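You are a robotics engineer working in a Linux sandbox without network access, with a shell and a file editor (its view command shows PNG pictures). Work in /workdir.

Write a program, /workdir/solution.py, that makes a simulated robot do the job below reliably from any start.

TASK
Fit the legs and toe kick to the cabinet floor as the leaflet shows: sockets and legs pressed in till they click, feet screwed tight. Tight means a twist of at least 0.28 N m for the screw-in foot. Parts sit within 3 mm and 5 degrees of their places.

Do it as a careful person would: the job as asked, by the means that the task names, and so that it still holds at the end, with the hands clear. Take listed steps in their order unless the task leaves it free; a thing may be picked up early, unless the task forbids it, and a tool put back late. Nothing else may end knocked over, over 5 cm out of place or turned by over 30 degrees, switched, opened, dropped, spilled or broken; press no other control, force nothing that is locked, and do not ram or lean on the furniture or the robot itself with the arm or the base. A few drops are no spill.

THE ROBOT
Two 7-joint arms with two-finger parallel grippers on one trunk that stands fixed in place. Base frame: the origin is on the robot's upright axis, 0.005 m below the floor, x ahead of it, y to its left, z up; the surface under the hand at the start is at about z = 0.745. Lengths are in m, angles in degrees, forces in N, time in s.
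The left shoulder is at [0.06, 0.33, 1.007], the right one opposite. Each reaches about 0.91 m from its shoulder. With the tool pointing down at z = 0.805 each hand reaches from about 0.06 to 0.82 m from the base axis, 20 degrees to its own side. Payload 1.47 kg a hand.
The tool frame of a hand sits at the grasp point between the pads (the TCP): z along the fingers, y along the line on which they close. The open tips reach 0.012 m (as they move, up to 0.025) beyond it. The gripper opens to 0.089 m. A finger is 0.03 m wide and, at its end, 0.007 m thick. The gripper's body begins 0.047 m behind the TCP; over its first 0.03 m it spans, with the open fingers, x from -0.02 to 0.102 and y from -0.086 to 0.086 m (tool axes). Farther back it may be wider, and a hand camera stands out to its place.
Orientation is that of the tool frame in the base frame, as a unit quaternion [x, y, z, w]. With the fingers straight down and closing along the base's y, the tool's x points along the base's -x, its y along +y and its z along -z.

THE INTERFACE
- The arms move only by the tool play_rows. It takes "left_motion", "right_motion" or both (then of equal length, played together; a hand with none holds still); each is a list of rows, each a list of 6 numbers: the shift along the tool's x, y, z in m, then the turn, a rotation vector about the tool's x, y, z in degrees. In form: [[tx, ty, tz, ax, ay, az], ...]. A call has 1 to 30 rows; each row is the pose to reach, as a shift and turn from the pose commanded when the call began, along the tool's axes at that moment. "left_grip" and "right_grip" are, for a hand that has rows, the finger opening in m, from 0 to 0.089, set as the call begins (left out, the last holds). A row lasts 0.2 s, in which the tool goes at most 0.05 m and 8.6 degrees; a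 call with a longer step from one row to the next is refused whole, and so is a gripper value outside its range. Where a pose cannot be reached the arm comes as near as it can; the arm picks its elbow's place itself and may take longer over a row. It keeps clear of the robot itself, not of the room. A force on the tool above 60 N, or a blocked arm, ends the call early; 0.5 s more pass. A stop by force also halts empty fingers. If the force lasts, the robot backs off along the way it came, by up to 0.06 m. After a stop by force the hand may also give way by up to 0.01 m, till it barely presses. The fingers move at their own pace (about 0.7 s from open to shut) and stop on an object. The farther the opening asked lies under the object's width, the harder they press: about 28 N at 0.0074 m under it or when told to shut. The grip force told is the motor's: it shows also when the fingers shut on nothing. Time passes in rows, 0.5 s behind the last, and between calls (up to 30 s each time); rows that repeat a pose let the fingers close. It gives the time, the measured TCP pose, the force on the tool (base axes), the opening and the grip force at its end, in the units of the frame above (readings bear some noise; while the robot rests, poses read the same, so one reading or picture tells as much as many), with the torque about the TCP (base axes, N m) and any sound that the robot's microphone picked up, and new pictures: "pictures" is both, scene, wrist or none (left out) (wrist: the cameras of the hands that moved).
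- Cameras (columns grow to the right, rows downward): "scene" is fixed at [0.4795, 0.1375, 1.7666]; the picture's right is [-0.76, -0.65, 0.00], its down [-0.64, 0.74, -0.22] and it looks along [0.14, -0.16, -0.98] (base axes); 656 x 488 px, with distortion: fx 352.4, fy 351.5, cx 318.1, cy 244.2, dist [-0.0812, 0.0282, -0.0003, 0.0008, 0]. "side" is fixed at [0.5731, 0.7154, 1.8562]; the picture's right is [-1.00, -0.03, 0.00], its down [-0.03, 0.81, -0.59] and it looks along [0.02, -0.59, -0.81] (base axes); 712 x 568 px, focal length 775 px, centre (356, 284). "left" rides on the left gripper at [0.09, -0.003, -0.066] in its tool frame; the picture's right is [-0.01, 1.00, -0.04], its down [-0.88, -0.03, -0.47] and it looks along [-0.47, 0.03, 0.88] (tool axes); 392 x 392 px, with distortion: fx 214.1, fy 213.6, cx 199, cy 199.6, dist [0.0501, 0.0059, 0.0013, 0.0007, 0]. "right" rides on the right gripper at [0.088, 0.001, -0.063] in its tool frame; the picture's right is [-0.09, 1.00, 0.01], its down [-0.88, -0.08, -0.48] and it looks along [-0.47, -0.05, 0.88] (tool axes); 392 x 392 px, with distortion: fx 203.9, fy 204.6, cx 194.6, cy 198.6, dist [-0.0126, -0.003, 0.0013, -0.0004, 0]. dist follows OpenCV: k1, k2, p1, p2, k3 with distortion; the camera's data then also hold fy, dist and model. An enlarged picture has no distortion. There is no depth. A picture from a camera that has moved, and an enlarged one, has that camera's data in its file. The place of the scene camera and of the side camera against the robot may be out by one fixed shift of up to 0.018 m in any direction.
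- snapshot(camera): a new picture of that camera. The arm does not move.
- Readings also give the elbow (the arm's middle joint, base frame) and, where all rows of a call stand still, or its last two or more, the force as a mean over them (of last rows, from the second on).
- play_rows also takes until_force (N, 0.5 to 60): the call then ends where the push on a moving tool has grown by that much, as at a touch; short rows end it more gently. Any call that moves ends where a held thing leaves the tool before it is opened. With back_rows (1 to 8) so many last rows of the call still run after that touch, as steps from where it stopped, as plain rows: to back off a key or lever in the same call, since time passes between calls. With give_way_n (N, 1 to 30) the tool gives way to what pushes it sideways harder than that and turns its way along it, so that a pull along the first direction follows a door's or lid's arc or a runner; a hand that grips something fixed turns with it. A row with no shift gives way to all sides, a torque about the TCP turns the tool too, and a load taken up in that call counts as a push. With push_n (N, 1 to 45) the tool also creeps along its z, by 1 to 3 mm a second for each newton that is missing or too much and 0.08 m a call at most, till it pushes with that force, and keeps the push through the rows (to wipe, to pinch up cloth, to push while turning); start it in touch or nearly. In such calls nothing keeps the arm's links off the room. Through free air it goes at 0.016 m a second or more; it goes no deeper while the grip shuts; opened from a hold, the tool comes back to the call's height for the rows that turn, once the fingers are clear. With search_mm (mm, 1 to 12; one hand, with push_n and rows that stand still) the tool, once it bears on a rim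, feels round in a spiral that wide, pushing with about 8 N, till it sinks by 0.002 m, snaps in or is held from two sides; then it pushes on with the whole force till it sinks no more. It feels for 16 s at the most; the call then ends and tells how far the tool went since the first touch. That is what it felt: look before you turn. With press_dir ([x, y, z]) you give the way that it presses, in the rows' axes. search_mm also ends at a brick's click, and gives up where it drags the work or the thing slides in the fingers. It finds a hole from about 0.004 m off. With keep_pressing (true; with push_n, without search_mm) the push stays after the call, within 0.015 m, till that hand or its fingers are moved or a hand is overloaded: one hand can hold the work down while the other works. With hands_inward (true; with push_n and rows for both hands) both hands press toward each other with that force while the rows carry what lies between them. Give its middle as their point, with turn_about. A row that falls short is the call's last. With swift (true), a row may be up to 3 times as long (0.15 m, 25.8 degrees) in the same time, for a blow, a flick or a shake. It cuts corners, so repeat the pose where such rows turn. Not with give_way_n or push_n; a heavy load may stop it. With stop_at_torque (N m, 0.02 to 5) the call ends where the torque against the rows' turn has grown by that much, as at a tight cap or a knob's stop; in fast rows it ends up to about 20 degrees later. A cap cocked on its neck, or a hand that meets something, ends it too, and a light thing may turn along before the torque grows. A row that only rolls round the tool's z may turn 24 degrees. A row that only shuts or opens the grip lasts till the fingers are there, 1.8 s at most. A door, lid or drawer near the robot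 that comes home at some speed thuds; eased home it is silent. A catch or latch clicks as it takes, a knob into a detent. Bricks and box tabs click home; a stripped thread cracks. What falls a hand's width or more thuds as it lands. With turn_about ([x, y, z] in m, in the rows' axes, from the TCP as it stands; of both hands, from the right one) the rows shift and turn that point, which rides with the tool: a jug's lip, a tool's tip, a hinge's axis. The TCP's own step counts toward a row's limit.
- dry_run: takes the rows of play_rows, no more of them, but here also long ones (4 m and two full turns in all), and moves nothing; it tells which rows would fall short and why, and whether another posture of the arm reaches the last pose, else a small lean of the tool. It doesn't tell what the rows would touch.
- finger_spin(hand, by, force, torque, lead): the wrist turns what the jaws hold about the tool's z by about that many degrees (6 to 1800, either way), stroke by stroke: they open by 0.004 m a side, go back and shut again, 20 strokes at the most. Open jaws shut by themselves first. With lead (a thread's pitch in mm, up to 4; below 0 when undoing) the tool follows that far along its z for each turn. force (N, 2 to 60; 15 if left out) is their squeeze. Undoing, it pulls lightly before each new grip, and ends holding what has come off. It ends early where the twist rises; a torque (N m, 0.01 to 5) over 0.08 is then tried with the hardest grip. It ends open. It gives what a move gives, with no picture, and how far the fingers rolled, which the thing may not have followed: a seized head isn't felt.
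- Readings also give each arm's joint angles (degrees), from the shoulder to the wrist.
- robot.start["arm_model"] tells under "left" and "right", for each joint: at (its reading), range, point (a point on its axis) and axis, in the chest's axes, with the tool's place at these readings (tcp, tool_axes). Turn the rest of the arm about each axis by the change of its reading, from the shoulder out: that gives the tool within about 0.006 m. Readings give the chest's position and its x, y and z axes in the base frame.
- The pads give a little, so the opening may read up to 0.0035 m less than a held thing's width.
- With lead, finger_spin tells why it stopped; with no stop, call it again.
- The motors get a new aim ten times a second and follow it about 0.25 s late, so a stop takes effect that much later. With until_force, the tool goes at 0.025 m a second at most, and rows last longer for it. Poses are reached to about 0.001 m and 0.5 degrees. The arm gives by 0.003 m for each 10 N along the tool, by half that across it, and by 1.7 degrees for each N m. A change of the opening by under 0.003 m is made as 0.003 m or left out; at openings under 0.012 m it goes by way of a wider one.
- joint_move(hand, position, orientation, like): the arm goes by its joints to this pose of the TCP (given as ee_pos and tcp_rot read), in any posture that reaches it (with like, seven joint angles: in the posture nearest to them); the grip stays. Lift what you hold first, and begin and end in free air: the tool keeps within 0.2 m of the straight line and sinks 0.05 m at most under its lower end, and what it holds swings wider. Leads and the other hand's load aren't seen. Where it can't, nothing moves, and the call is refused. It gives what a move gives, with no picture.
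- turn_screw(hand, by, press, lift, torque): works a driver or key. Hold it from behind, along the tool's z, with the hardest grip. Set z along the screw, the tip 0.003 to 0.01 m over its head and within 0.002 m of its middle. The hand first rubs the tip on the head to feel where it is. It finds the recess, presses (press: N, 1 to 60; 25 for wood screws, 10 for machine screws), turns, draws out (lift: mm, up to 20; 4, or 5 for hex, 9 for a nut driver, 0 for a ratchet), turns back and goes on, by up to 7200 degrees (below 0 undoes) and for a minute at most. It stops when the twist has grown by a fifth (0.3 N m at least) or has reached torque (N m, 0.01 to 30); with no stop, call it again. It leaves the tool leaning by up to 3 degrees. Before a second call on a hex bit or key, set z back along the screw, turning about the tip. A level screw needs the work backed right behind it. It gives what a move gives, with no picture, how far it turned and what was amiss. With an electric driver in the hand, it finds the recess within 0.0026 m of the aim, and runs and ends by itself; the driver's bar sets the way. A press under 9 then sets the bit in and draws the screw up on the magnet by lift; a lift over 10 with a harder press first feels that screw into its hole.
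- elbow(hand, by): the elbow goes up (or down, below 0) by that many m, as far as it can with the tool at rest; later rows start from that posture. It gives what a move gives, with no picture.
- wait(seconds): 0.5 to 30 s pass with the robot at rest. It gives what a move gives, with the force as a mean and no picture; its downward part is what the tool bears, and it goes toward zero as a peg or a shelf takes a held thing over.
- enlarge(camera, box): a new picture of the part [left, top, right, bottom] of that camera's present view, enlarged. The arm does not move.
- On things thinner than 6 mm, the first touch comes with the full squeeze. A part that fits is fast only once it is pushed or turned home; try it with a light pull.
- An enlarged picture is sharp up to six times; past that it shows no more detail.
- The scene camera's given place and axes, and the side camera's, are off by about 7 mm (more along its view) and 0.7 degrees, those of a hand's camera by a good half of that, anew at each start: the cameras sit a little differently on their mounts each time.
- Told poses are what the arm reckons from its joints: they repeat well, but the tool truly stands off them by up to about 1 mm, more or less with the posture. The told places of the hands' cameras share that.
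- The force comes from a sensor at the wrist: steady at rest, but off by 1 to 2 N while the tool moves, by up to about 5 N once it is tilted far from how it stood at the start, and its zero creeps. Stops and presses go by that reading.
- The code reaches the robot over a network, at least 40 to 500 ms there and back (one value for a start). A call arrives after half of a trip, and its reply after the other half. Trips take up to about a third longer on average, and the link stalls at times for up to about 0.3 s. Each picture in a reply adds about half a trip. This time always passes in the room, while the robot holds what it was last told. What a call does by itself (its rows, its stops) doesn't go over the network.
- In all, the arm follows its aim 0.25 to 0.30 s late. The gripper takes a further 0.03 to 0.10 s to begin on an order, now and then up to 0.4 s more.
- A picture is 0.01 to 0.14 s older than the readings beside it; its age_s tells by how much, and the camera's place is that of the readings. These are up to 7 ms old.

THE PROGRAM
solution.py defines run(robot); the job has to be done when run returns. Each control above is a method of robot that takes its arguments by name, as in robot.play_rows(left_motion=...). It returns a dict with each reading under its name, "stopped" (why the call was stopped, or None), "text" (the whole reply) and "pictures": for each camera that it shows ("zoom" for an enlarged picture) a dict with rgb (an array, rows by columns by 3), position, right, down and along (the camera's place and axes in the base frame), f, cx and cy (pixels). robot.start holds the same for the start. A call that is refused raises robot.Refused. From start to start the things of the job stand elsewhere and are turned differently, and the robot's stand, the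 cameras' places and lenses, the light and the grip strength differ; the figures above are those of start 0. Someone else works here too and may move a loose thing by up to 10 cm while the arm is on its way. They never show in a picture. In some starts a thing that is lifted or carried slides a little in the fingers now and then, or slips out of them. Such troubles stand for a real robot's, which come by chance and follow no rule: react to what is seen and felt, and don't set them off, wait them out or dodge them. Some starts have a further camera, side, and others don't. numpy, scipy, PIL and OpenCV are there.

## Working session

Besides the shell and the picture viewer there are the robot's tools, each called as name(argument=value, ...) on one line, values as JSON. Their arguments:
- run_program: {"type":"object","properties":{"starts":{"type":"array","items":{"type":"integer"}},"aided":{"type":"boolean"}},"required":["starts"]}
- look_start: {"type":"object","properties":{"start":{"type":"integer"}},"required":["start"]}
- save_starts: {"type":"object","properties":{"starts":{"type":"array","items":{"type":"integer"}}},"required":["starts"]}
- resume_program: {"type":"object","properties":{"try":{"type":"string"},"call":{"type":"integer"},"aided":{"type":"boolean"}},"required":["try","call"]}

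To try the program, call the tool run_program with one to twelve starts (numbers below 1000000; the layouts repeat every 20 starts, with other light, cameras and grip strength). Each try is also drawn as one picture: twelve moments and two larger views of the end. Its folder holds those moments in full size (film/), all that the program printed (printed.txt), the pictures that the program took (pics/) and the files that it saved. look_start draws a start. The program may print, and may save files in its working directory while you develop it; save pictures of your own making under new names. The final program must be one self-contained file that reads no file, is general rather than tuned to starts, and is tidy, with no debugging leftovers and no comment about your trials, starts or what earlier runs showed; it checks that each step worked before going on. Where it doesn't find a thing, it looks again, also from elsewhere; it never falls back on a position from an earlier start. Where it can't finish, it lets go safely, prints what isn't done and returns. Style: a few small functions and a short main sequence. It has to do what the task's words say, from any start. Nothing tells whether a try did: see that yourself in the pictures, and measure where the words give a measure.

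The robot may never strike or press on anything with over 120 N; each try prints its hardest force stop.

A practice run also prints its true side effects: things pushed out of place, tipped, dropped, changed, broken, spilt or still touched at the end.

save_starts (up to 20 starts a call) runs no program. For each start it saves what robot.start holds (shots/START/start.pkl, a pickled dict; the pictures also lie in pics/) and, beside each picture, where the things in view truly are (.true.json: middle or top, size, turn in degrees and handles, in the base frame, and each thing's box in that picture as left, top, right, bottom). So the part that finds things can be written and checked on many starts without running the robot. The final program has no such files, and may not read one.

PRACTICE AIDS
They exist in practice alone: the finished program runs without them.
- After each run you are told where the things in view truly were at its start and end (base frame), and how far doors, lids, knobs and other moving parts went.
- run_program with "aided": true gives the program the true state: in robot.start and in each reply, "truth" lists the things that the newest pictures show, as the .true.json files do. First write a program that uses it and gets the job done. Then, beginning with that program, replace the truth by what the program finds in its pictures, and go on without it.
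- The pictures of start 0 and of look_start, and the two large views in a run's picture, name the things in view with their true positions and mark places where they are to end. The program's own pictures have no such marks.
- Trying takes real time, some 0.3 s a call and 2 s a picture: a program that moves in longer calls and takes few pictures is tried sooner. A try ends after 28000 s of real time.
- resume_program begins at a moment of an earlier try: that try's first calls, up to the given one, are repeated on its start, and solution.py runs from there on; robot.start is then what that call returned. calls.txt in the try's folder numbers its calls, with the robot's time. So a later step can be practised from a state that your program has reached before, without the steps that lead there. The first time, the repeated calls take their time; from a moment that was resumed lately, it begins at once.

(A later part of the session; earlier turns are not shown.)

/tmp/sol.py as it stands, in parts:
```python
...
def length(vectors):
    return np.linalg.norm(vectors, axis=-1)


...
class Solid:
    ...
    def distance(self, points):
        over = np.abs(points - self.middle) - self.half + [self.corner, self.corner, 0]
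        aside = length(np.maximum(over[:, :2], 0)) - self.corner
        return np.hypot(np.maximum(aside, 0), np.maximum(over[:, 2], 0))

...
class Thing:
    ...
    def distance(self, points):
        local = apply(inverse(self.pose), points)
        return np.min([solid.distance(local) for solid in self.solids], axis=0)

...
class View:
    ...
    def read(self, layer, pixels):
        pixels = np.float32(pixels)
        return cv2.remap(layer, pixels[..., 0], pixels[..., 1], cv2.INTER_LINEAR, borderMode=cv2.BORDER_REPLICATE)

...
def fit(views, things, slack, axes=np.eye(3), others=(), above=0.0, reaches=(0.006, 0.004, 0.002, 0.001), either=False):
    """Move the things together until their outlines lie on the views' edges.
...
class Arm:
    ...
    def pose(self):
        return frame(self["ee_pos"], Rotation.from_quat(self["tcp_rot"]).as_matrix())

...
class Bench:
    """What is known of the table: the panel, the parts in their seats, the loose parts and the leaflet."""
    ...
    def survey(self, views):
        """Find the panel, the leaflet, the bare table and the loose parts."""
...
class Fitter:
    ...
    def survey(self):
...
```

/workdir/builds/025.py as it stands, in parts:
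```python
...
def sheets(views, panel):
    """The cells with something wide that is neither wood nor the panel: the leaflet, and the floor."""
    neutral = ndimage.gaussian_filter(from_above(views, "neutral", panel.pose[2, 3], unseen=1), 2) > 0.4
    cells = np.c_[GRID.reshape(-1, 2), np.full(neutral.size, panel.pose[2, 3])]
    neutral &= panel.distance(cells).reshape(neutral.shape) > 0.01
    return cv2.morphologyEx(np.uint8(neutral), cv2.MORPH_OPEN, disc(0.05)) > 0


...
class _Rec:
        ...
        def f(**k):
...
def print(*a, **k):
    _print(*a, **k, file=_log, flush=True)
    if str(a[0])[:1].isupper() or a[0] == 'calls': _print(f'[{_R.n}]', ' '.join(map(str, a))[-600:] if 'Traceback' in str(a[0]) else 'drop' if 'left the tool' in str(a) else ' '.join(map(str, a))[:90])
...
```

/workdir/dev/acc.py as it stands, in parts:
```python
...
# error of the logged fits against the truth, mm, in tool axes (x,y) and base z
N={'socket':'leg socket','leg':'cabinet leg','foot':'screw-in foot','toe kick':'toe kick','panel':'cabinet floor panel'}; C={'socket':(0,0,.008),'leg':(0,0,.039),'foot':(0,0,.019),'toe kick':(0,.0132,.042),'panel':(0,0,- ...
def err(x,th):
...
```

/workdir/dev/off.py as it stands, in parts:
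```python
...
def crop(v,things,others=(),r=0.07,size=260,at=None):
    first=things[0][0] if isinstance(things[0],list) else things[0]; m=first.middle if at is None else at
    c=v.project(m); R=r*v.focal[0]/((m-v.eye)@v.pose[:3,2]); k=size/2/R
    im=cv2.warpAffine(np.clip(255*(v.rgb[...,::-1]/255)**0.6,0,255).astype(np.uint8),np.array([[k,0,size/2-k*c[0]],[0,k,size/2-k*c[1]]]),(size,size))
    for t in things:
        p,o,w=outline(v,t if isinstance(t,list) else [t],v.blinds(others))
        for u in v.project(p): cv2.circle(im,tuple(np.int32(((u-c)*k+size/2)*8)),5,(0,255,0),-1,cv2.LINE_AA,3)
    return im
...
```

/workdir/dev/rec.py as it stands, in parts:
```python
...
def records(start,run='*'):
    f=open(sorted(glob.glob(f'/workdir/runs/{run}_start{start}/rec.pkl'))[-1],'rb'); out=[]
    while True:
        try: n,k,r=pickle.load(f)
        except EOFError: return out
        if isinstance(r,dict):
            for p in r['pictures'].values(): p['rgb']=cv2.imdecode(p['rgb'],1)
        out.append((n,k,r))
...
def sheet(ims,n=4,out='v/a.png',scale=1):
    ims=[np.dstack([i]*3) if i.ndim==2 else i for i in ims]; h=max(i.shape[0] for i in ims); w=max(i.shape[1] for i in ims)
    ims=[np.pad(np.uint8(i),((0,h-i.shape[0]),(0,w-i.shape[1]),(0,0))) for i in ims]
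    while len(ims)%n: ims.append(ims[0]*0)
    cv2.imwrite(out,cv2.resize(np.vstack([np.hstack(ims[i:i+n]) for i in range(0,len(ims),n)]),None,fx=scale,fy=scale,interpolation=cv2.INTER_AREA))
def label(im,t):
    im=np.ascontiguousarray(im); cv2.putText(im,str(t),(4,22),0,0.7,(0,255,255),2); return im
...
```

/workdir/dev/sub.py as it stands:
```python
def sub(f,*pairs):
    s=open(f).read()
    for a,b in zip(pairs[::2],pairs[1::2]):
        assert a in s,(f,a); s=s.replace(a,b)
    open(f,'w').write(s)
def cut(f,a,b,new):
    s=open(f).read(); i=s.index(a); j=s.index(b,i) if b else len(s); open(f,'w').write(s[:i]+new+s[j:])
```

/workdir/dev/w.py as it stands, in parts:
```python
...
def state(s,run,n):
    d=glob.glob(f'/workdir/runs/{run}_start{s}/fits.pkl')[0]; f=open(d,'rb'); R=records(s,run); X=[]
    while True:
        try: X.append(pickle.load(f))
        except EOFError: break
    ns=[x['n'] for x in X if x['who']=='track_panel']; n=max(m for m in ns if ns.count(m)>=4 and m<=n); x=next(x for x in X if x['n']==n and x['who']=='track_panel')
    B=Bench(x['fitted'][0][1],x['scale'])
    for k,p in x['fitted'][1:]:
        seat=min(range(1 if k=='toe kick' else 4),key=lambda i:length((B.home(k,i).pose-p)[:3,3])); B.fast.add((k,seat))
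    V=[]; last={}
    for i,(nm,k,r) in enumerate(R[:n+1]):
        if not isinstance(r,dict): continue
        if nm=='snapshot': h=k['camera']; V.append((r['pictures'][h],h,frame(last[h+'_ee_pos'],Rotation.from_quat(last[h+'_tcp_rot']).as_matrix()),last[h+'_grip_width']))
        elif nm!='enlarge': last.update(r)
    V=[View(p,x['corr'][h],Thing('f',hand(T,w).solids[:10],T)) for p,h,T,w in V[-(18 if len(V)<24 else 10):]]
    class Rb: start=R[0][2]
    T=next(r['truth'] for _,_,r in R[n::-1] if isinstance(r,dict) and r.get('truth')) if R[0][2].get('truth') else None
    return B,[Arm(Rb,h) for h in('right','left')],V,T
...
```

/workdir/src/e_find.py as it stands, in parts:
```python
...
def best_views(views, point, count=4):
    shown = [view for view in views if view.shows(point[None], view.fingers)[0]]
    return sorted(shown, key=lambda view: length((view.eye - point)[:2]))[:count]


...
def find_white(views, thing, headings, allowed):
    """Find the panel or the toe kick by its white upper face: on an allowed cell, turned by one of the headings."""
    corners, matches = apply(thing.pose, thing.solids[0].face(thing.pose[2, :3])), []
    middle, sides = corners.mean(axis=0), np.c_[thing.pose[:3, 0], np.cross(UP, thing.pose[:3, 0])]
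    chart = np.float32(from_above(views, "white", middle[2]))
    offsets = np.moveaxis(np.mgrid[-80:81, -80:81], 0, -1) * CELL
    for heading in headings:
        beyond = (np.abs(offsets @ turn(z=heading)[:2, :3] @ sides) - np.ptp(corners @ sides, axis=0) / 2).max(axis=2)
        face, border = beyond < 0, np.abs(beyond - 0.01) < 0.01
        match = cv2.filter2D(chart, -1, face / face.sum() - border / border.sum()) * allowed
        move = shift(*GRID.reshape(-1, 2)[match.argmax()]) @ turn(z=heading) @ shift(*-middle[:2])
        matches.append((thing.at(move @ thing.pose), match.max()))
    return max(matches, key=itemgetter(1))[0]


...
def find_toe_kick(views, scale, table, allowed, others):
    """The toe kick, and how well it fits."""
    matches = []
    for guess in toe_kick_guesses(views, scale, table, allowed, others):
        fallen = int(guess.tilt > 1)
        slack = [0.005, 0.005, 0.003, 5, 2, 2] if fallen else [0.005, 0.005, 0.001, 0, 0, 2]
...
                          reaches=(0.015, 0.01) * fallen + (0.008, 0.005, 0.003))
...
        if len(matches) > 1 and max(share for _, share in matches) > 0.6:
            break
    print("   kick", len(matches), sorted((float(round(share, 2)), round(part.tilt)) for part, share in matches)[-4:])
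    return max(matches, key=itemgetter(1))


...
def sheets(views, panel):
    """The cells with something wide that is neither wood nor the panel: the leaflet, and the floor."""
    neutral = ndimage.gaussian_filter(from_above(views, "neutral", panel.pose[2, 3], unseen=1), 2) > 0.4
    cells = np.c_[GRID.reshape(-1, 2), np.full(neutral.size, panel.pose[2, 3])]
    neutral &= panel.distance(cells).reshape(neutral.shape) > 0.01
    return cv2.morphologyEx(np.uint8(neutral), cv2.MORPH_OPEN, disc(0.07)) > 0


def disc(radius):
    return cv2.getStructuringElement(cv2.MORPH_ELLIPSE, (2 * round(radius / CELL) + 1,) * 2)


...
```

View /workdir/v/a.png

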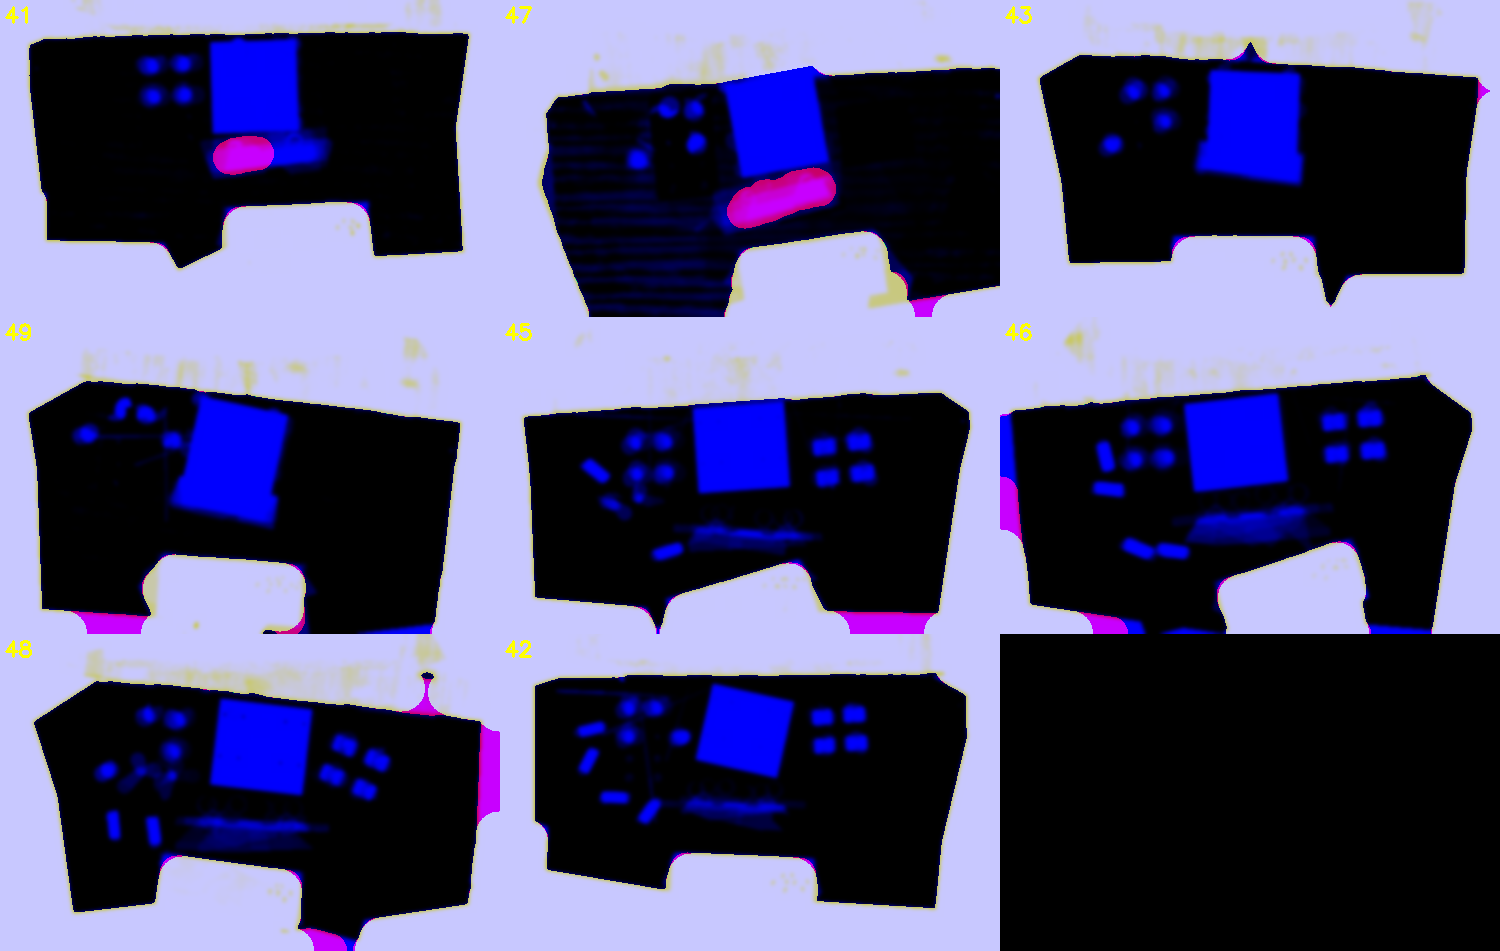

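```bash
cd /workdir; python3 - <<'E'
import sys; sys.path[:0]=['dev']
from sub import *
sub('src/e_find.py','cv2.MORPH_OPEN, disc(0.05)','cv2.MORPH_OPEN, disc(0.07)','''        matches.append(fit(best_views(views, guess.middle), [guess], slack, guess.pose[:3, :3], others,
                           reaches=(0.015, 0.01) * fallen + (0.008, 0.005, 0.003)))
''','''        part, share = fit(best_views(views, guess.middle), [guess], slack, guess.pose[:3, :3], others,
                          reaches=(0.015, 0.01) * fallen + (0.008, 0.005, 0.003))
        matches.append((part, share - 0.1 * fallen))
''')
E
cat > dev/t2.py <<'E'
from w import *
import re,io,contextlib
N={'leg socket':'socket','cabinet leg':'leg','screw-in foot':'foot','toe kick':'toe kick'}
_t=Bench.take_in
def take(s,m,*a): s.found+=m; _t(s,m,*a)
Bench.take_in=take
def judge(s,V,B,T):
    t0=time.time(); B.found=[]
    with contextlib.redirect_stdout(io.StringIO()): B.survey(V)
    out=[]; ims=[]; low=1
    for p in B.loose:
        x=max(x for q,x in B.found if length(q.middle-p.middle)<1e-6); t=min(T,key=lambda t:length(t['centre']-p.middle)); d=length((t['centre']-p.middle)[:2]); tt=abs(p.tilt-t['tilt'])
        if N[t['name']]==p.kind and d<(0.033 if p.kind=='toe kick' else 0.014) and min(tt,abs(180-tt) if p.kind=='leg' else 99)<6: t['f']=1; low=min(low,x)
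        else: out.append(f'FALSE {p.kind}{p.tilt:.0f} {x:.2f}'); ims+=[label(crop(v,[p],size=170),s) for v in (best_views(V,p.middle)*4)[:2]]
    for t in T:
        c=np.array(t['centre'])
        if 'f' not in t and c[2]>.7 and not any(f.distance(c[None])[0]<(0.03 if f.kind=='toe kick' else 1e-6) and f.kind==N[t['name']] for f in B.fitted):
            p,x=min(B.found,key=lambda f:length(f[0].middle-c)); out.append(f"MISS {N[t['name']]}{t['tilt']} {c} near {p.kind}{p.tilt:.0f} {length(p.middle-c)*1e3:.0f}mm {x:.2f}"); ims+=[label(crop(v,[p],size=170,at=c),s) for v in (best_views(V,c)*4)[:2]]
    print(s,len(B.loose),'low %.2f'%low,*out,'%ds;'%(time.time()-t0),flush=True,end='\n' if out else ' '); return ims
ims=[]
for a in sys.argv[2:]:
    run,s,*k=a.split(':'); s=int(s); L=open(f'runs/{run}_start{s}/log.txt').read(); R=records(s,run)
    for n in [int(x) for x in re.findall(r'\[(\d+)\] survey',L)][slice(*map(int,k)) if k else slice(0,3)]:
        B,A,V,_=state(s,run,n); T=[]
        for _,_,r in [x for x in R[:n+1] if x[0]=='snapshot'][-10:][::-1]:
            T+=[dict(t) for t in r.get('truth') or [] if t['name'] in N and not any(u['name']==t['name'] and length(np.subtract(t['centre'],u['centre']))<.02 for u in T)]
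        ims+=judge(f'{s}/{n}',V,B,T)
if ims: sheet(ims,8,f'v/{sys.argv[1]}.png')
E
rm -f v/x.png v/y.png; export OMP_NUM_THREADS=1 OPENBLAS_NUM_THREADS=1
(python3 dev/t2.py x 025:41:0:7 025:42:0:2 025:43:0:2 025:45:0:2 025:46:0:2 023:40:0:2 023:44:0:4 > /tmp/a.txt 2>&1 & python3 dev/t2.py y 025:47:0:8 025:48:0:9 025:49:0:4 023:50:0:1 023:46:5:6 > /tmp/b.txt 2>&1; wait; cat /tmp/a.txt /tmp/b.txt | cut -c1-500 | head -40)
```

```text
Still running in the background as job /tmp/bash_jobs.1000/fcedb3941361 (pid 7842).
```

```bash
cd /workdir; cat /tmp/a.txt | head -40; echo; cat /tmp/b.txt | head -40; wc -l src/*.py
```

```text
41/63 13 low 0.58 31s; 41/285 8 low 0.56 28s; 41/424 5 low 0.52 33s; 41/486 4 low 0.66 22s; 41/525 4 low 0.68 23s; 41/564 4 low 0.64 14s; 41/611 4 low 0.61 13s; 42/65 13 low 0.54 28s; 42/324 5 low 0.52 20s; 43/66 13 low 0.56 27s; 43/370 5 low 0.56 24s; 45/66 13 low 0.54 33s; 45/344 5 low 0.55 41s; 46/66 13 low 0.63 34s; 46/305 7 low 0.50 24s; 40/65 13 low 0.50 63s; 40/320 6 low 0.50 57s; 44/64 13 low 0.52 36s; 44/147 12 low 0.55 32s; 44/397 7 low 0.57 FALSE leg90 0.56 MISS leg90 [ 0.622 -0.43   0.748] near leg90 9mm 0.45 47s;
44/433 7 low 0.65 20s; 
47/68 13 low 0.51 38s; 47/228 10 low 0.49 47s; 47/391 7 low 0.50 43s; 47/489 5 low 0.67 13s; 47/551 3 low 0.68 27s; 47/595 3 low 0.70 28s; 47/705 2 low 0.74 9s; 47/752 2 low 0.75 25s; 48/71 13 low 0.51 31s; 48/257 8 low 0.57 FALSE leg90 0.60 MISS leg0 [ 0.523 -0.236  0.789] near leg0 1mm 0.51 41s;
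48/380 5 low 0.71 15s; 48/500 3 low 0.47 32s; 48/588 2 low 0.59 22s; 48/631 2 low 0.50 41s; 48/714 2 low 0.51 50s; 48/762 2 low 0.70 FALSE foot90 0.42 MISS foot96 [ 0.514 -0.147  0.773] near foot90 13mm 0.42 17s;
48/794 2 low 0.48 27s; 49/66 13 low 0.45 36s; 49/228 8 low 0.58 MISS leg90 [ 0.707 -0.362  0.751] near socket97 18mm 0.27 40s;
49/345 6 low 0.63 19s; 49/414 5 low 0.51 31s; 50/64 13 low 0.48 30s; 46/493 9 low 0.52 50s;   190 src/a_geometry.py
  134 src/b_vision.py
   85 src/c_parts.py
  169 src/d_arm.py
  185 src/e_find.py
  210 src/f_bench.py
  369 src/g_job.py
 1342 total
```

```bash
cd /workdir; cat src/a_geometry.py src/b_vision.py src/c_parts.py
```

```text
"""Fit the sockets, legs, toe kick and feet to the cabinet floor, in the leaflet's order.

The hand cameras are calibrated on the panel's holes. Parts are found by fitting the outlines of
simple solid models to the pictures, and every move is planned against the same models.
Poses are 4x4 matrices in the base frame, lengths in m, angles in degrees.
"""
from collections import namedtuple
from copy import copy
from dataclasses import dataclass, replace
from functools import cached_property, lru_cache, partial
from itertools import permutations, product
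from operator import itemgetter

import cv2
import numpy as np
from numpy.linalg import inv as inverse
from scipy import ndimage
from scipy.optimize import least_squares
from scipy.spatial.transform import Rotation

UP = np.array([0.0, 0.0, 1.0])
OPEN = 0.089


class Setback(Exception):
    """A step went wrong, so the robot has to look again and plan anew."""


# ---------------------------------------------------------------- poses and shapes

def frame(position=(0, 0, 0), axes=np.eye(3)):
    pose = np.zeros(axes.shape[:-2] + (4, 4))
    pose[..., :3, :3], pose[..., :3, 3], pose[..., 3, 3] = axes, position, 1
    return pose


def shift(x=0.0, y=0.0, z=0.0):
    return frame((x, y, z))


def turn(x=0.0, y=0.0, z=0.0):
    return frame(axes=cv2.Rodrigues(np.radians([x, y, z]))[0])


def about(point, rotation):
    return shift(*point) @ turn(*rotation) @ shift(*-point)


def apply(pose, points):
    return points @ pose[:3, :3].T + pose[:3, 3]


def as_row(pose):
    return np.r_[pose[:3, 3], Rotation.from_matrix(pose[:3, :3]).as_rotvec(degrees=True)]


def from_row(row):
    return shift(*row[:3]) @ turn(*row[3:])


def length(vectors):
    return np.linalg.norm(vectors, axis=-1)


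def angle(a, b):
    return np.degrees(np.arccos(np.clip(a @ b, -1, 1)))


class Solid:
    """An upright prism with rounded corners. `bevel` (inward, upward) narrows its lower end.

    One without height is a dark mark on an upper face.
    """

    def __init__(self, half, heights, corner=0.0, at=(0, 0), bevel=(0, 0), white=False):
        self.middle = np.r_[at, np.mean(heights)]
        self.half = np.r_[half, (heights[1] - heights[0]) / 2]
        self.corner, self.white, self.mark = corner, white, heights[0] == heights[1]
        around = np.radians(np.arange(5, 360, 10) if corner else np.arange(45, 360, 90))
        spokes = np.c_[np.cos(around), np.sin(around)]
        rings = {(heights[0], bevel[0]), (heights[0] + bevel[1], 0), (heights[1], 0)}
        self.corners = np.vstack([
            np.c_[at + np.sign(spokes) * (self.half[:2] - corner) + spokes * (corner - inset), np.full(len(around), z)]
            for z, inset in sorted(rings)])

    def scaled(self, factor):
        other = copy(self)
        other.middle, other.half = self.middle * factor, self.half * factor
        other.corner, other.corners = self.corner * factor, self.corners * factor
        return other

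    @cached_property
    def points(self):
        """The corners, and a coarse grid that fills the solid."""
        ticks = [np.linspace(-half, half, int(half / 0.01) + 2) for half in self.half]
        grid = self.middle + np.array(list(product(*ticks)))
        return np.vstack([grid[self.distance(grid) < 1e-6], self.corners[::3]])

    def distance(self, points):
        over = np.abs(points - self.middle) - self.half + [self.corner, self.corner, 0]
        aside = length(np.maximum(over[:, :2], 0)) - self.corner
        return np.hypot(np.maximum(aside, 0), np.maximum(over[:, 2], 0))

    def face(self, direction):
        """The corners of the face that looks most nearly in that direction."""
        axis = np.abs(direction).argmax()
        return self.corners[(self.corners - self.middle)[:, axis] * direction[axis] > 0]

    def cone(self, eye, corners):
        """The corners on the outline seen from `eye`, and the outward normals of the sight planes between them."""
        rays = corners - eye
        ahead = np.clip(eye, self.middle - self.half, self.middle + self.half) - eye + 1e-9
        across = np.linalg.svd(ahead[None])[2][1:]
        flat = rays @ across.T / (rays @ ahead / length(ahead))[:, None]
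        rim = rays[cv2.convexHull(np.float32(flat), returnPoints=False)[:, 0]]
        normals = np.cross(rim, np.roll(rim, -1, axis=0))
        normals *= (-np.sign(normals @ rays.mean(axis=0)) / (length(normals) + 1e-15))[:, None]
        return rim + eye, normals


def rod(radius, heights, **details):
    return Solid((radius, radius), heights, radius, **details)


@dataclass(eq=False)
class Thing:
    kind: str
    solids: list
    pose: np.ndarray

    def at(self, pose):
        return replace(self, pose=pose)

    @property
    def points(self):
        return apply(self.pose, np.vstack([solid.points for solid in self.solids]))

    @property
    def middle(self):
        return apply(self.pose, self.solids[0].middle)

    @property
    def bottom(self):
        return self.points[:, 2].min()

    @property
    def tilt(self):
        return angle(self.pose[:3, 2], UP)

    def distance(self, points):
        local = apply(inverse(self.pose), points)
        return np.min([solid.distance(local) for solid in self.solids], axis=0)

    def covers(self, spot, margin=1e-6):
        """Whether the spot is within the margin of the thing, seen from above."""
        return self.distance(np.r_[spot[:2], self.middle[2]] + np.outer(np.arange(-20, 21) * 0.003, UP)).min() < margin

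    def cones(self, eye, white_tops=False):
        local = apply(inverse(self.pose), eye)
        for solid in self.solids:
            rim, normals = solid.cone(local, solid.face(self.pose[2, :3]) if white_tops and solid.white else solid.corners)
            yield apply(self.pose, rim), normals @ self.pose[:3, :3].T, solid


def fingertip(opening):
    """How far the fingertips reach beyond the TCP."""
    return np.sqrt(0.055 ** 2 - (opening / 2 - 0.007) ** 2) - 0.029


@lru_cache(maxsize=None)
def hand_solids(opening):
    """Fingers, knuckles, body, wrist and camera in the tool frame."""
    tip, pad = fingertip(opening), opening / 2
    steps = ((0.004, 0.014, 0.0), (0.0065, 0.036, 0.014), (0.013, 0.06, 0.036), (0.021, 0.11, 0.055))
    fingers = [Solid((0.016, half), (tip - back, tip - front), at=(0, side * (pad + half)))
               for side in (-1, 1) for half, back, front in steps]
    return fingers + [Solid((0.02, 0.066 + 0.23 * opening), (-0.1, -0.047)), Solid((0.038, 0.06), (-0.16, -0.08), 0.02),
                      rod(0.06, (-0.3, -0.15)), Solid((0.026, 0.024), (-0.11, -0.05), at=(0.097, 0))]


def raised(tool, height):
    """The tool pose moved up by that height, but not along the line on which the fingers close."""
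    upward = tool[2, :3] * [1, 0, 1]
    return tool @ shift(*upward * height / (upward @ upward))


def hand(pose, opening):
    return Thing("hand", hand_solids(round(opening, 3)), pose)


# ---------------------------------------------------------------- pictures

EDGE_BIAS = 0.03  # slack, in pixels, for blur that moves all edges in or out alike


class View:
    """An undistorted picture. Wood is warm (red over blue) even in shadow; the parts are neutral."""

    def __init__(self, picture, correction=np.eye(4), fingers=None):
        self.focal = np.array([picture["f"], picture.get("fy", picture["f"])])
        self.centre = np.array([picture["cx"], picture["cy"]]) - 0.5
        lens = np.r_[np.c_[np.diag(self.focal), self.centre], [[0, 0, 1]]]
        self.size = np.array(picture["rgb"].shape[1::-1])
        source = cv2.initUndistortRectifyMap(lens, np.array(picture.get("dist", [0.0] * 5)), None, lens,
                                             self.size.tolist(), cv2.CV_32FC1)
        rgb = cv2.remap(np.float32(picture["rgb"]), *source, cv2.INTER_LINEAR, borderMode=cv2.BORDER_REPLICATE)
        self.rgb = cv2.GaussianBlur(rgb, (0, 0), 0.7)
        self.warmth = np.log((self.rgb[..., 0] + 8) / (self.rgb[..., 2] + 8))
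        self.light = np.log(self.rgb.mean(axis=2) + 12)
        self.neutral = np.clip((np.percentile(self.warmth, 5) + 0.3 - self.warmth) / 0.15, 0, 1)
        self.grey = self.neutral * np.clip((np.percentile(self.light, 90) - 0.15 - self.light) / 0.35, 0, 1)
        self.white = self.neutral - self.grey
        self.table = (1 - self.neutral) * (self.light > np.percentile(self.light[self.neutral <= self.neutral.min()], 70) - 0.2)
        axes = Rotation.from_matrix(np.c_[picture["right"], picture["down"], picture["along"]]).as_matrix()
        self.pose = frame(picture["position"], axes) @ correction
        self.fingers = [normals for _, normals, _ in fingers.cones(self.eye)] if fingers else []

    @property
    def eye(self):
        return self.pose[:3, 3]

    def project(self, points, pose=None):
        local = apply(inverse(self.pose if pose is None else pose), points)
        return local[..., :2] / np.maximum(local[..., 2:], 1e-3) * self.focal + self.centre

    def on_level(self, pixels, z):
        rays = np.c_[(pixels - self.centre) / self.focal, np.ones(len(pixels))] @ self.pose[:3, :3].T
        return self.eye + rays * (z - self.eye[2]) / rays[:, 2:]

    def read(self, layer, pixels):
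        pixels = np.float32(pixels)
        return cv2.remap(layer, pixels[..., 0], pixels[..., 1], cv2.INTER_LINEAR, borderMode=cv2.BORDER_REPLICATE)

    def blinds(self, things=()):
        """The sight planes round the fingers and round other things that may hide something."""
        return self.fingers + [normals for thing in things for _, normals, _ in thing.cones(self.eye)]

    def shows(self, points, blinds):
        pixels, rays = self.project(points), points - self.eye
        shown = ((pixels > 6) & (pixels < self.size - 7)).all(axis=-1)
        rays = rays / length(rays)[..., None]
        for normals in blinds:
            shown[shown] = (rays[shown] @ normals.T).max(axis=-1) > 0.008
        return shown


def outline(view, things, blinds, above=0.0):
    """Points on the visible outline of the things, their outward directions in the picture, and which are white."""
    cones = [(*cone, thing) for thing in things for cone in thing.cones(view.eye, white_tops=True)
             if not cone[2].mark or (view.eye - cone[0][0]) @ thing.pose[:3, 2] > 0.3 * length(view.eye - cone[0][0])]
    points, outward, owner = [], [], []
    for index, (rim, normals, solid, _) in enumerate(cones):
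        loop = np.vstack([rim, rim[:1]])
        run = np.r_[0, np.cumsum(length(np.diff(loop, axis=0)))]
        ticks = np.arange(0.001, run[-1], 0.004 if solid.white else 0.002)
        points.append(np.transpose([np.interp(ticks, run, column) for column in loop.T]))
        outward.append(normals[np.searchsorted(run, ticks) - 1] @ view.pose[:3, :2])
        owner.append(np.full(len(ticks), index))
    points, outward, owner = map(np.concatenate, (points, outward, owner))
    keep = view.shows(points, blinds) & (points[:, 2] > above)
    for index, (rim, normals, solid, thing) in enumerate(cones):
        if solid.white:
            facing = np.cross(rim[1] - rim[0], rim[-1] - rim[0])
            in_front = (points - rim[0]) @ facing / ((view.eye - rim[0]) @ facing) > -1e-3
        else:
            in_front = np.array([cone[2].mark and cone[3] is thing for cone in cones])[owner] | (owner == index)
        keep &= solid.mark | in_front | (((points - view.eye) @ normals.T).max(axis=1) > 2e-4)
    white = np.array([cone[2].white for cone in cones])[owner]
    return points[keep], outward[keep] / length(outward[keep])[:, None], white[keep]


def edge_offsets(view, pixels, outward, white, reach, either):
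    """How many pixels outward of each outline point the nearest fitting edge lies; NaN where there is none."""
    steps = np.arange(-np.ceil(reach) - 4, np.ceil(reach) + 4.1, 0.5)
    lines = pixels[:, None] + steps[:, None] * outward[:, None]
    warmth, light, rgb = (view.read(layer, lines) for layer in (view.warmth, view.light, view.rgb))
    warmer = np.maximum(warmth[:, 8:] - warmth[:, :-8], 0) / 0.3
    contrast = (light[:, 8:] - light[:, :-8]) * np.where(white, -1, 1)[:, None] / 0.7
    contrast = np.maximum(contrast, -contrast * either)
    strength = np.hypot(warmer, contrast)[:, 4:-4]
    best = np.argmax(np.tanh(strength) * (1 - 0.5 * (steps[8:-8] / steps[8]) ** 2), axis=1)
    rows, near = np.arange(len(pixels))[:, None], best[:, None] + 8 + np.arange(-6, 7)
    jump = rgb[rows, near[:, -1:]] - rgb[rows, near[:, :1]]
    slope = ((rgb[rows, near + 1] - rgb[rows, near - 1]) * jump).sum(axis=2)
    slope = np.maximum(slope - 0.5 * slope.max(axis=1, keepdims=True), 1e-9)
    offsets = (slope * steps[near]).sum(axis=1) / slope.sum(axis=1)
    return np.where(strength[rows[:, 0], best] > 0.35, offsets, np.nan)


def fit(views, things, slack, axes=np.eye(3), others=(), above=0.0, reaches=(0.006, 0.004, 0.002, 0.001), either=False):
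    """Move the things together until their outlines lie on the views' edges.

    `slack` is how far they may be expected to be off along and about the `axes`.
    With `either`, a dark thing's background may be darker still.
    Returns the first thing at its fitted pose, and the share of the outline that was found.
    """
    pivot, slack = frame(things[0].middle, axes), np.array(slack, float)
    blinds = [view.blinds(others) for view in views]
    amounts, move, share = np.zeros(7), np.eye(4), 0.0
    for reach in reaches:
        slopes, misses, spans = [], [], []
        for view, blind in zip(views, blinds):
            points, outward, white = outline(view, [thing.at(move @ thing.pose) for thing in things], blind, above)
            if len(points) < 8:
                continue
            pixels, arms = view.project(points), points - apply(move, pivot[:3, 3])
            span = np.clip(reach * view.focal[0] / np.median(length(points - view.eye)), 2, 40)
            motions = [*axes.T, *(np.radians(np.cross(axis, arms)) for axis in axes.T)]
            rates = [((view.project(points + 1e-3 * scale * motion) - pixels) * outward).sum(axis=1) * 1e3
                     for scale, motion in zip(slack, motions)]
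            slopes.append(np.c_[np.transpose(rates), np.full(len(points), EDGE_BIAS)])
            misses.append(edge_offsets(view, pixels, outward, white, span, either) - EDGE_BIAS * amounts[6])
            spans.append(np.full(len(points), span))
        if not slopes:
            return things[0], 0.0
        slopes, misses, spans = map(np.concatenate, (slopes, misses, spans))
        misses, step = np.nan_to_num(misses, nan=1e3), np.zeros(7)
        for narrowing in (1.5, 1.0, 0.7, 0.7):
            weighted = slopes.T * np.maximum(1 - ((misses - slopes @ step) / (narrowing * spans)) ** 2, 0) ** 2
            step = np.linalg.solve(weighted @ slopes + np.eye(7), weighted @ misses - amounts)
        amounts += step
        move = pivot @ from_row(amounts[:6] * slack) @ inverse(pivot)
        share = np.exp(-((misses - slopes @ step) / (0.6 * spans)) ** 2).sum() / (len(spans) + 6 * len(views))
    return things[0].at(move @ things[0].pose), share


# ---------------------------------------------------------------- the parts at their nominal size

PANEL_THICKNESS, BOARD_THICKNESS, LEG_LENGTH = 0.018, 0.022, 0.078
SEATS = np.array([[x, y, 0] for y in (0.04, -0.08) for x in (-0.088, 0.088)])
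HOLES = np.vstack([SEATS + [x, 0, 0] for x in (-0.027, 0.027)])
SHAPES = {
    "panel": [Solid((0.1333, 0.125), (-PANEL_THICKNESS, 0), white=True),
              *(rod(0.0045, (0, 0), at=hole[:2]) for hole in HOLES)],
    "socket": [rod(0.022, (0, 0.026)), Solid((0.036, 0.025), (0, 0.004), 0.012),
               *(rod(0.004, (-0.01, 0), at=(x, 0)) for x in (-0.027, 0.027))],
    "leg": [rod(0.017, (0, LEG_LENGTH), bevel=(0.002, 0.004)), rod(0.0115, (LEG_LENGTH, LEG_LENGTH))],
    "toe kick": [Solid((0.1515, 0.008), (0, 0.084), at=(0, 0.0405), white=True),
                 *(rod(0.022, (0.044, 0.06), at=(x, 0)) for x in (-0.088, 0.088))],
    "foot": [rod(0.0265, (0.023, 0.038)), rod(0.017, (0.016, 0.023)), rod(0.011, (0, 0.016))],
}

# home: its height in its seat; entry: how far above home it meets the seat's rim; lodged: below this it is inside;
# width, reach: where the fingers take it; spare: by how much they may fall short of that;
# leans: how far the hand may lean against its axis; spins: the turns about its axis after which it looks the same.
Kind = namedtuple("Kind", "home entry lodged width reach spare leans spins")
LEANS, ROUND = (0, 15, -15, 30, -30, 45, -45), range(0, 360, 15)
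KINDS = {
    "socket": Kind(0, 0.01, 0.006, 0.045, 0.008, 0.008, (*LEANS, -65, -122, 180), (0, 180)),
    "leg": Kind(0.004, 0.022, 0.01, 0.034, 0.042, 0.0055, (*LEANS, -38, -55, -75, -90, -116, 105, 120, 142, 180), ROUND),
    "toe kick": Kind(0, 0.038, 0.004, 0.016, 0.06, 0.005, (0, 15, 30, 45), (0,)),
    "foot": Kind(0.066, 0.016, 0.0147, 0.0535, 0.022, 0.005, (*LEANS, -65, -90, -122, 180), ROUND),
}

# The ways to lie loose: kind, tilt about its x and y, headings to try, and by how much it must fit better to be believed.
RESTS = [("socket", (0, 0), range(0, 180, 30), 0), ("socket", (25, 0), range(0, 360, 30), 0.03),
         ("socket", (97, 0), range(0, 360, 30), 0.06), ("socket", (0, 122), range(0, 360, 30), 0.06),
         ("socket", (180, 0), range(0, 180, 30), 0.15),
         ("leg", (0, 0), [0], 0), ("leg", (0, 90), range(0, 180, 30), 0), ("leg", (0, 180), [0], 0.03),
         ("foot", (0, 0), [0], 0), ("foot", (0, 54), range(0, 360, 45), 0.06),
         ("foot", (0, 90), range(0, 360, 45), 0.06), ("foot", (0, 180), [0], 0.08)]

# The tilts in which a part may be put down to take it anew.
STOPS = {"socket": [(0, 0), (25, 0), (0, 45), (0, 102), (0, 180)], "leg": [(0, 0), (0, 90), (0, 180)], "toe kick": [],
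         "foot": [(0, 0), (0, 54), (0, 102), (0, 180)]}


def model(kind, scale, pose=np.eye(4)):
    return Thing(kind, [solid.scaled(scale) for solid in SHAPES[kind]], pose)


def grasps(kind, scale):
    """The tool poses, in a part's frame, in which it can be held, each with its cost."""
    rules = KINDS[kind]
    spots = [(np.eye(4), 0)] + [(turn(z=90), 60)] * (kind == "socket")
    if kind == "toe kick":
        spots = [(shift(x, SHAPES[kind][0].middle[1] * scale) @ turn(z=heading), 600 * abs(x))
                 for x in (0, -0.03, 0.03) for heading in (0, 180)]
    for (spot, cost), lean in product(spots, rules.leans):
        tool = turn(x=180) @ turn(y=lean)
        height = rules.reach * scale
        if kind == "leg" or abs(lean) < 70:
            height += np.abs(tool[2, :3]) @ [0.016, 0, 0.01]
        if kind == "leg" and abs(lean) > 90:
            height = LEG_LENGTH * scale - height
        if kind == "socket" and abs(lean) > 70 and cost:
            continue  # the plate is in the way
        if kind != "leg" and lean < -15:
            cost += 2 * abs(lean)  # the camera would look too flatly at the seat
        yield spot @ shift(z=height) @ tool @ shift(z=0.01 - fingertip(rules.width * scale)), cost + abs(lean) / 2


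def squared_up(part):
    """The same part; if it is round, spun about its axis so that its y axis is level."""
    if len(KINDS[part.kind].spins) <= 2:
        return part
    return part.at(part.pose @ turn(z=np.degrees(np.arctan2(part.pose[2, 1], part.pose[2, 0]))))


def reversed_leg(leg):
    return squared_up(leg.at(about(leg.middle, 180 * leg.pose[:3, 1]) @ leg.pose))


def propped_up(part):
    """A toppled toe kick as it will be when the jaws have shut on its upper edge; any other part as it is."""
    if part.kind != "toe kick" or part.tilt < 40:
        return part
    edge, hinge = part.middle + 0.028 * part.pose[:3, 2], part.pose[:3, 0] * np.sign(part.pose[2, 1])
    return part.at(about(edge, (40 - part.tilt) * hinge) @ part.pose)
```

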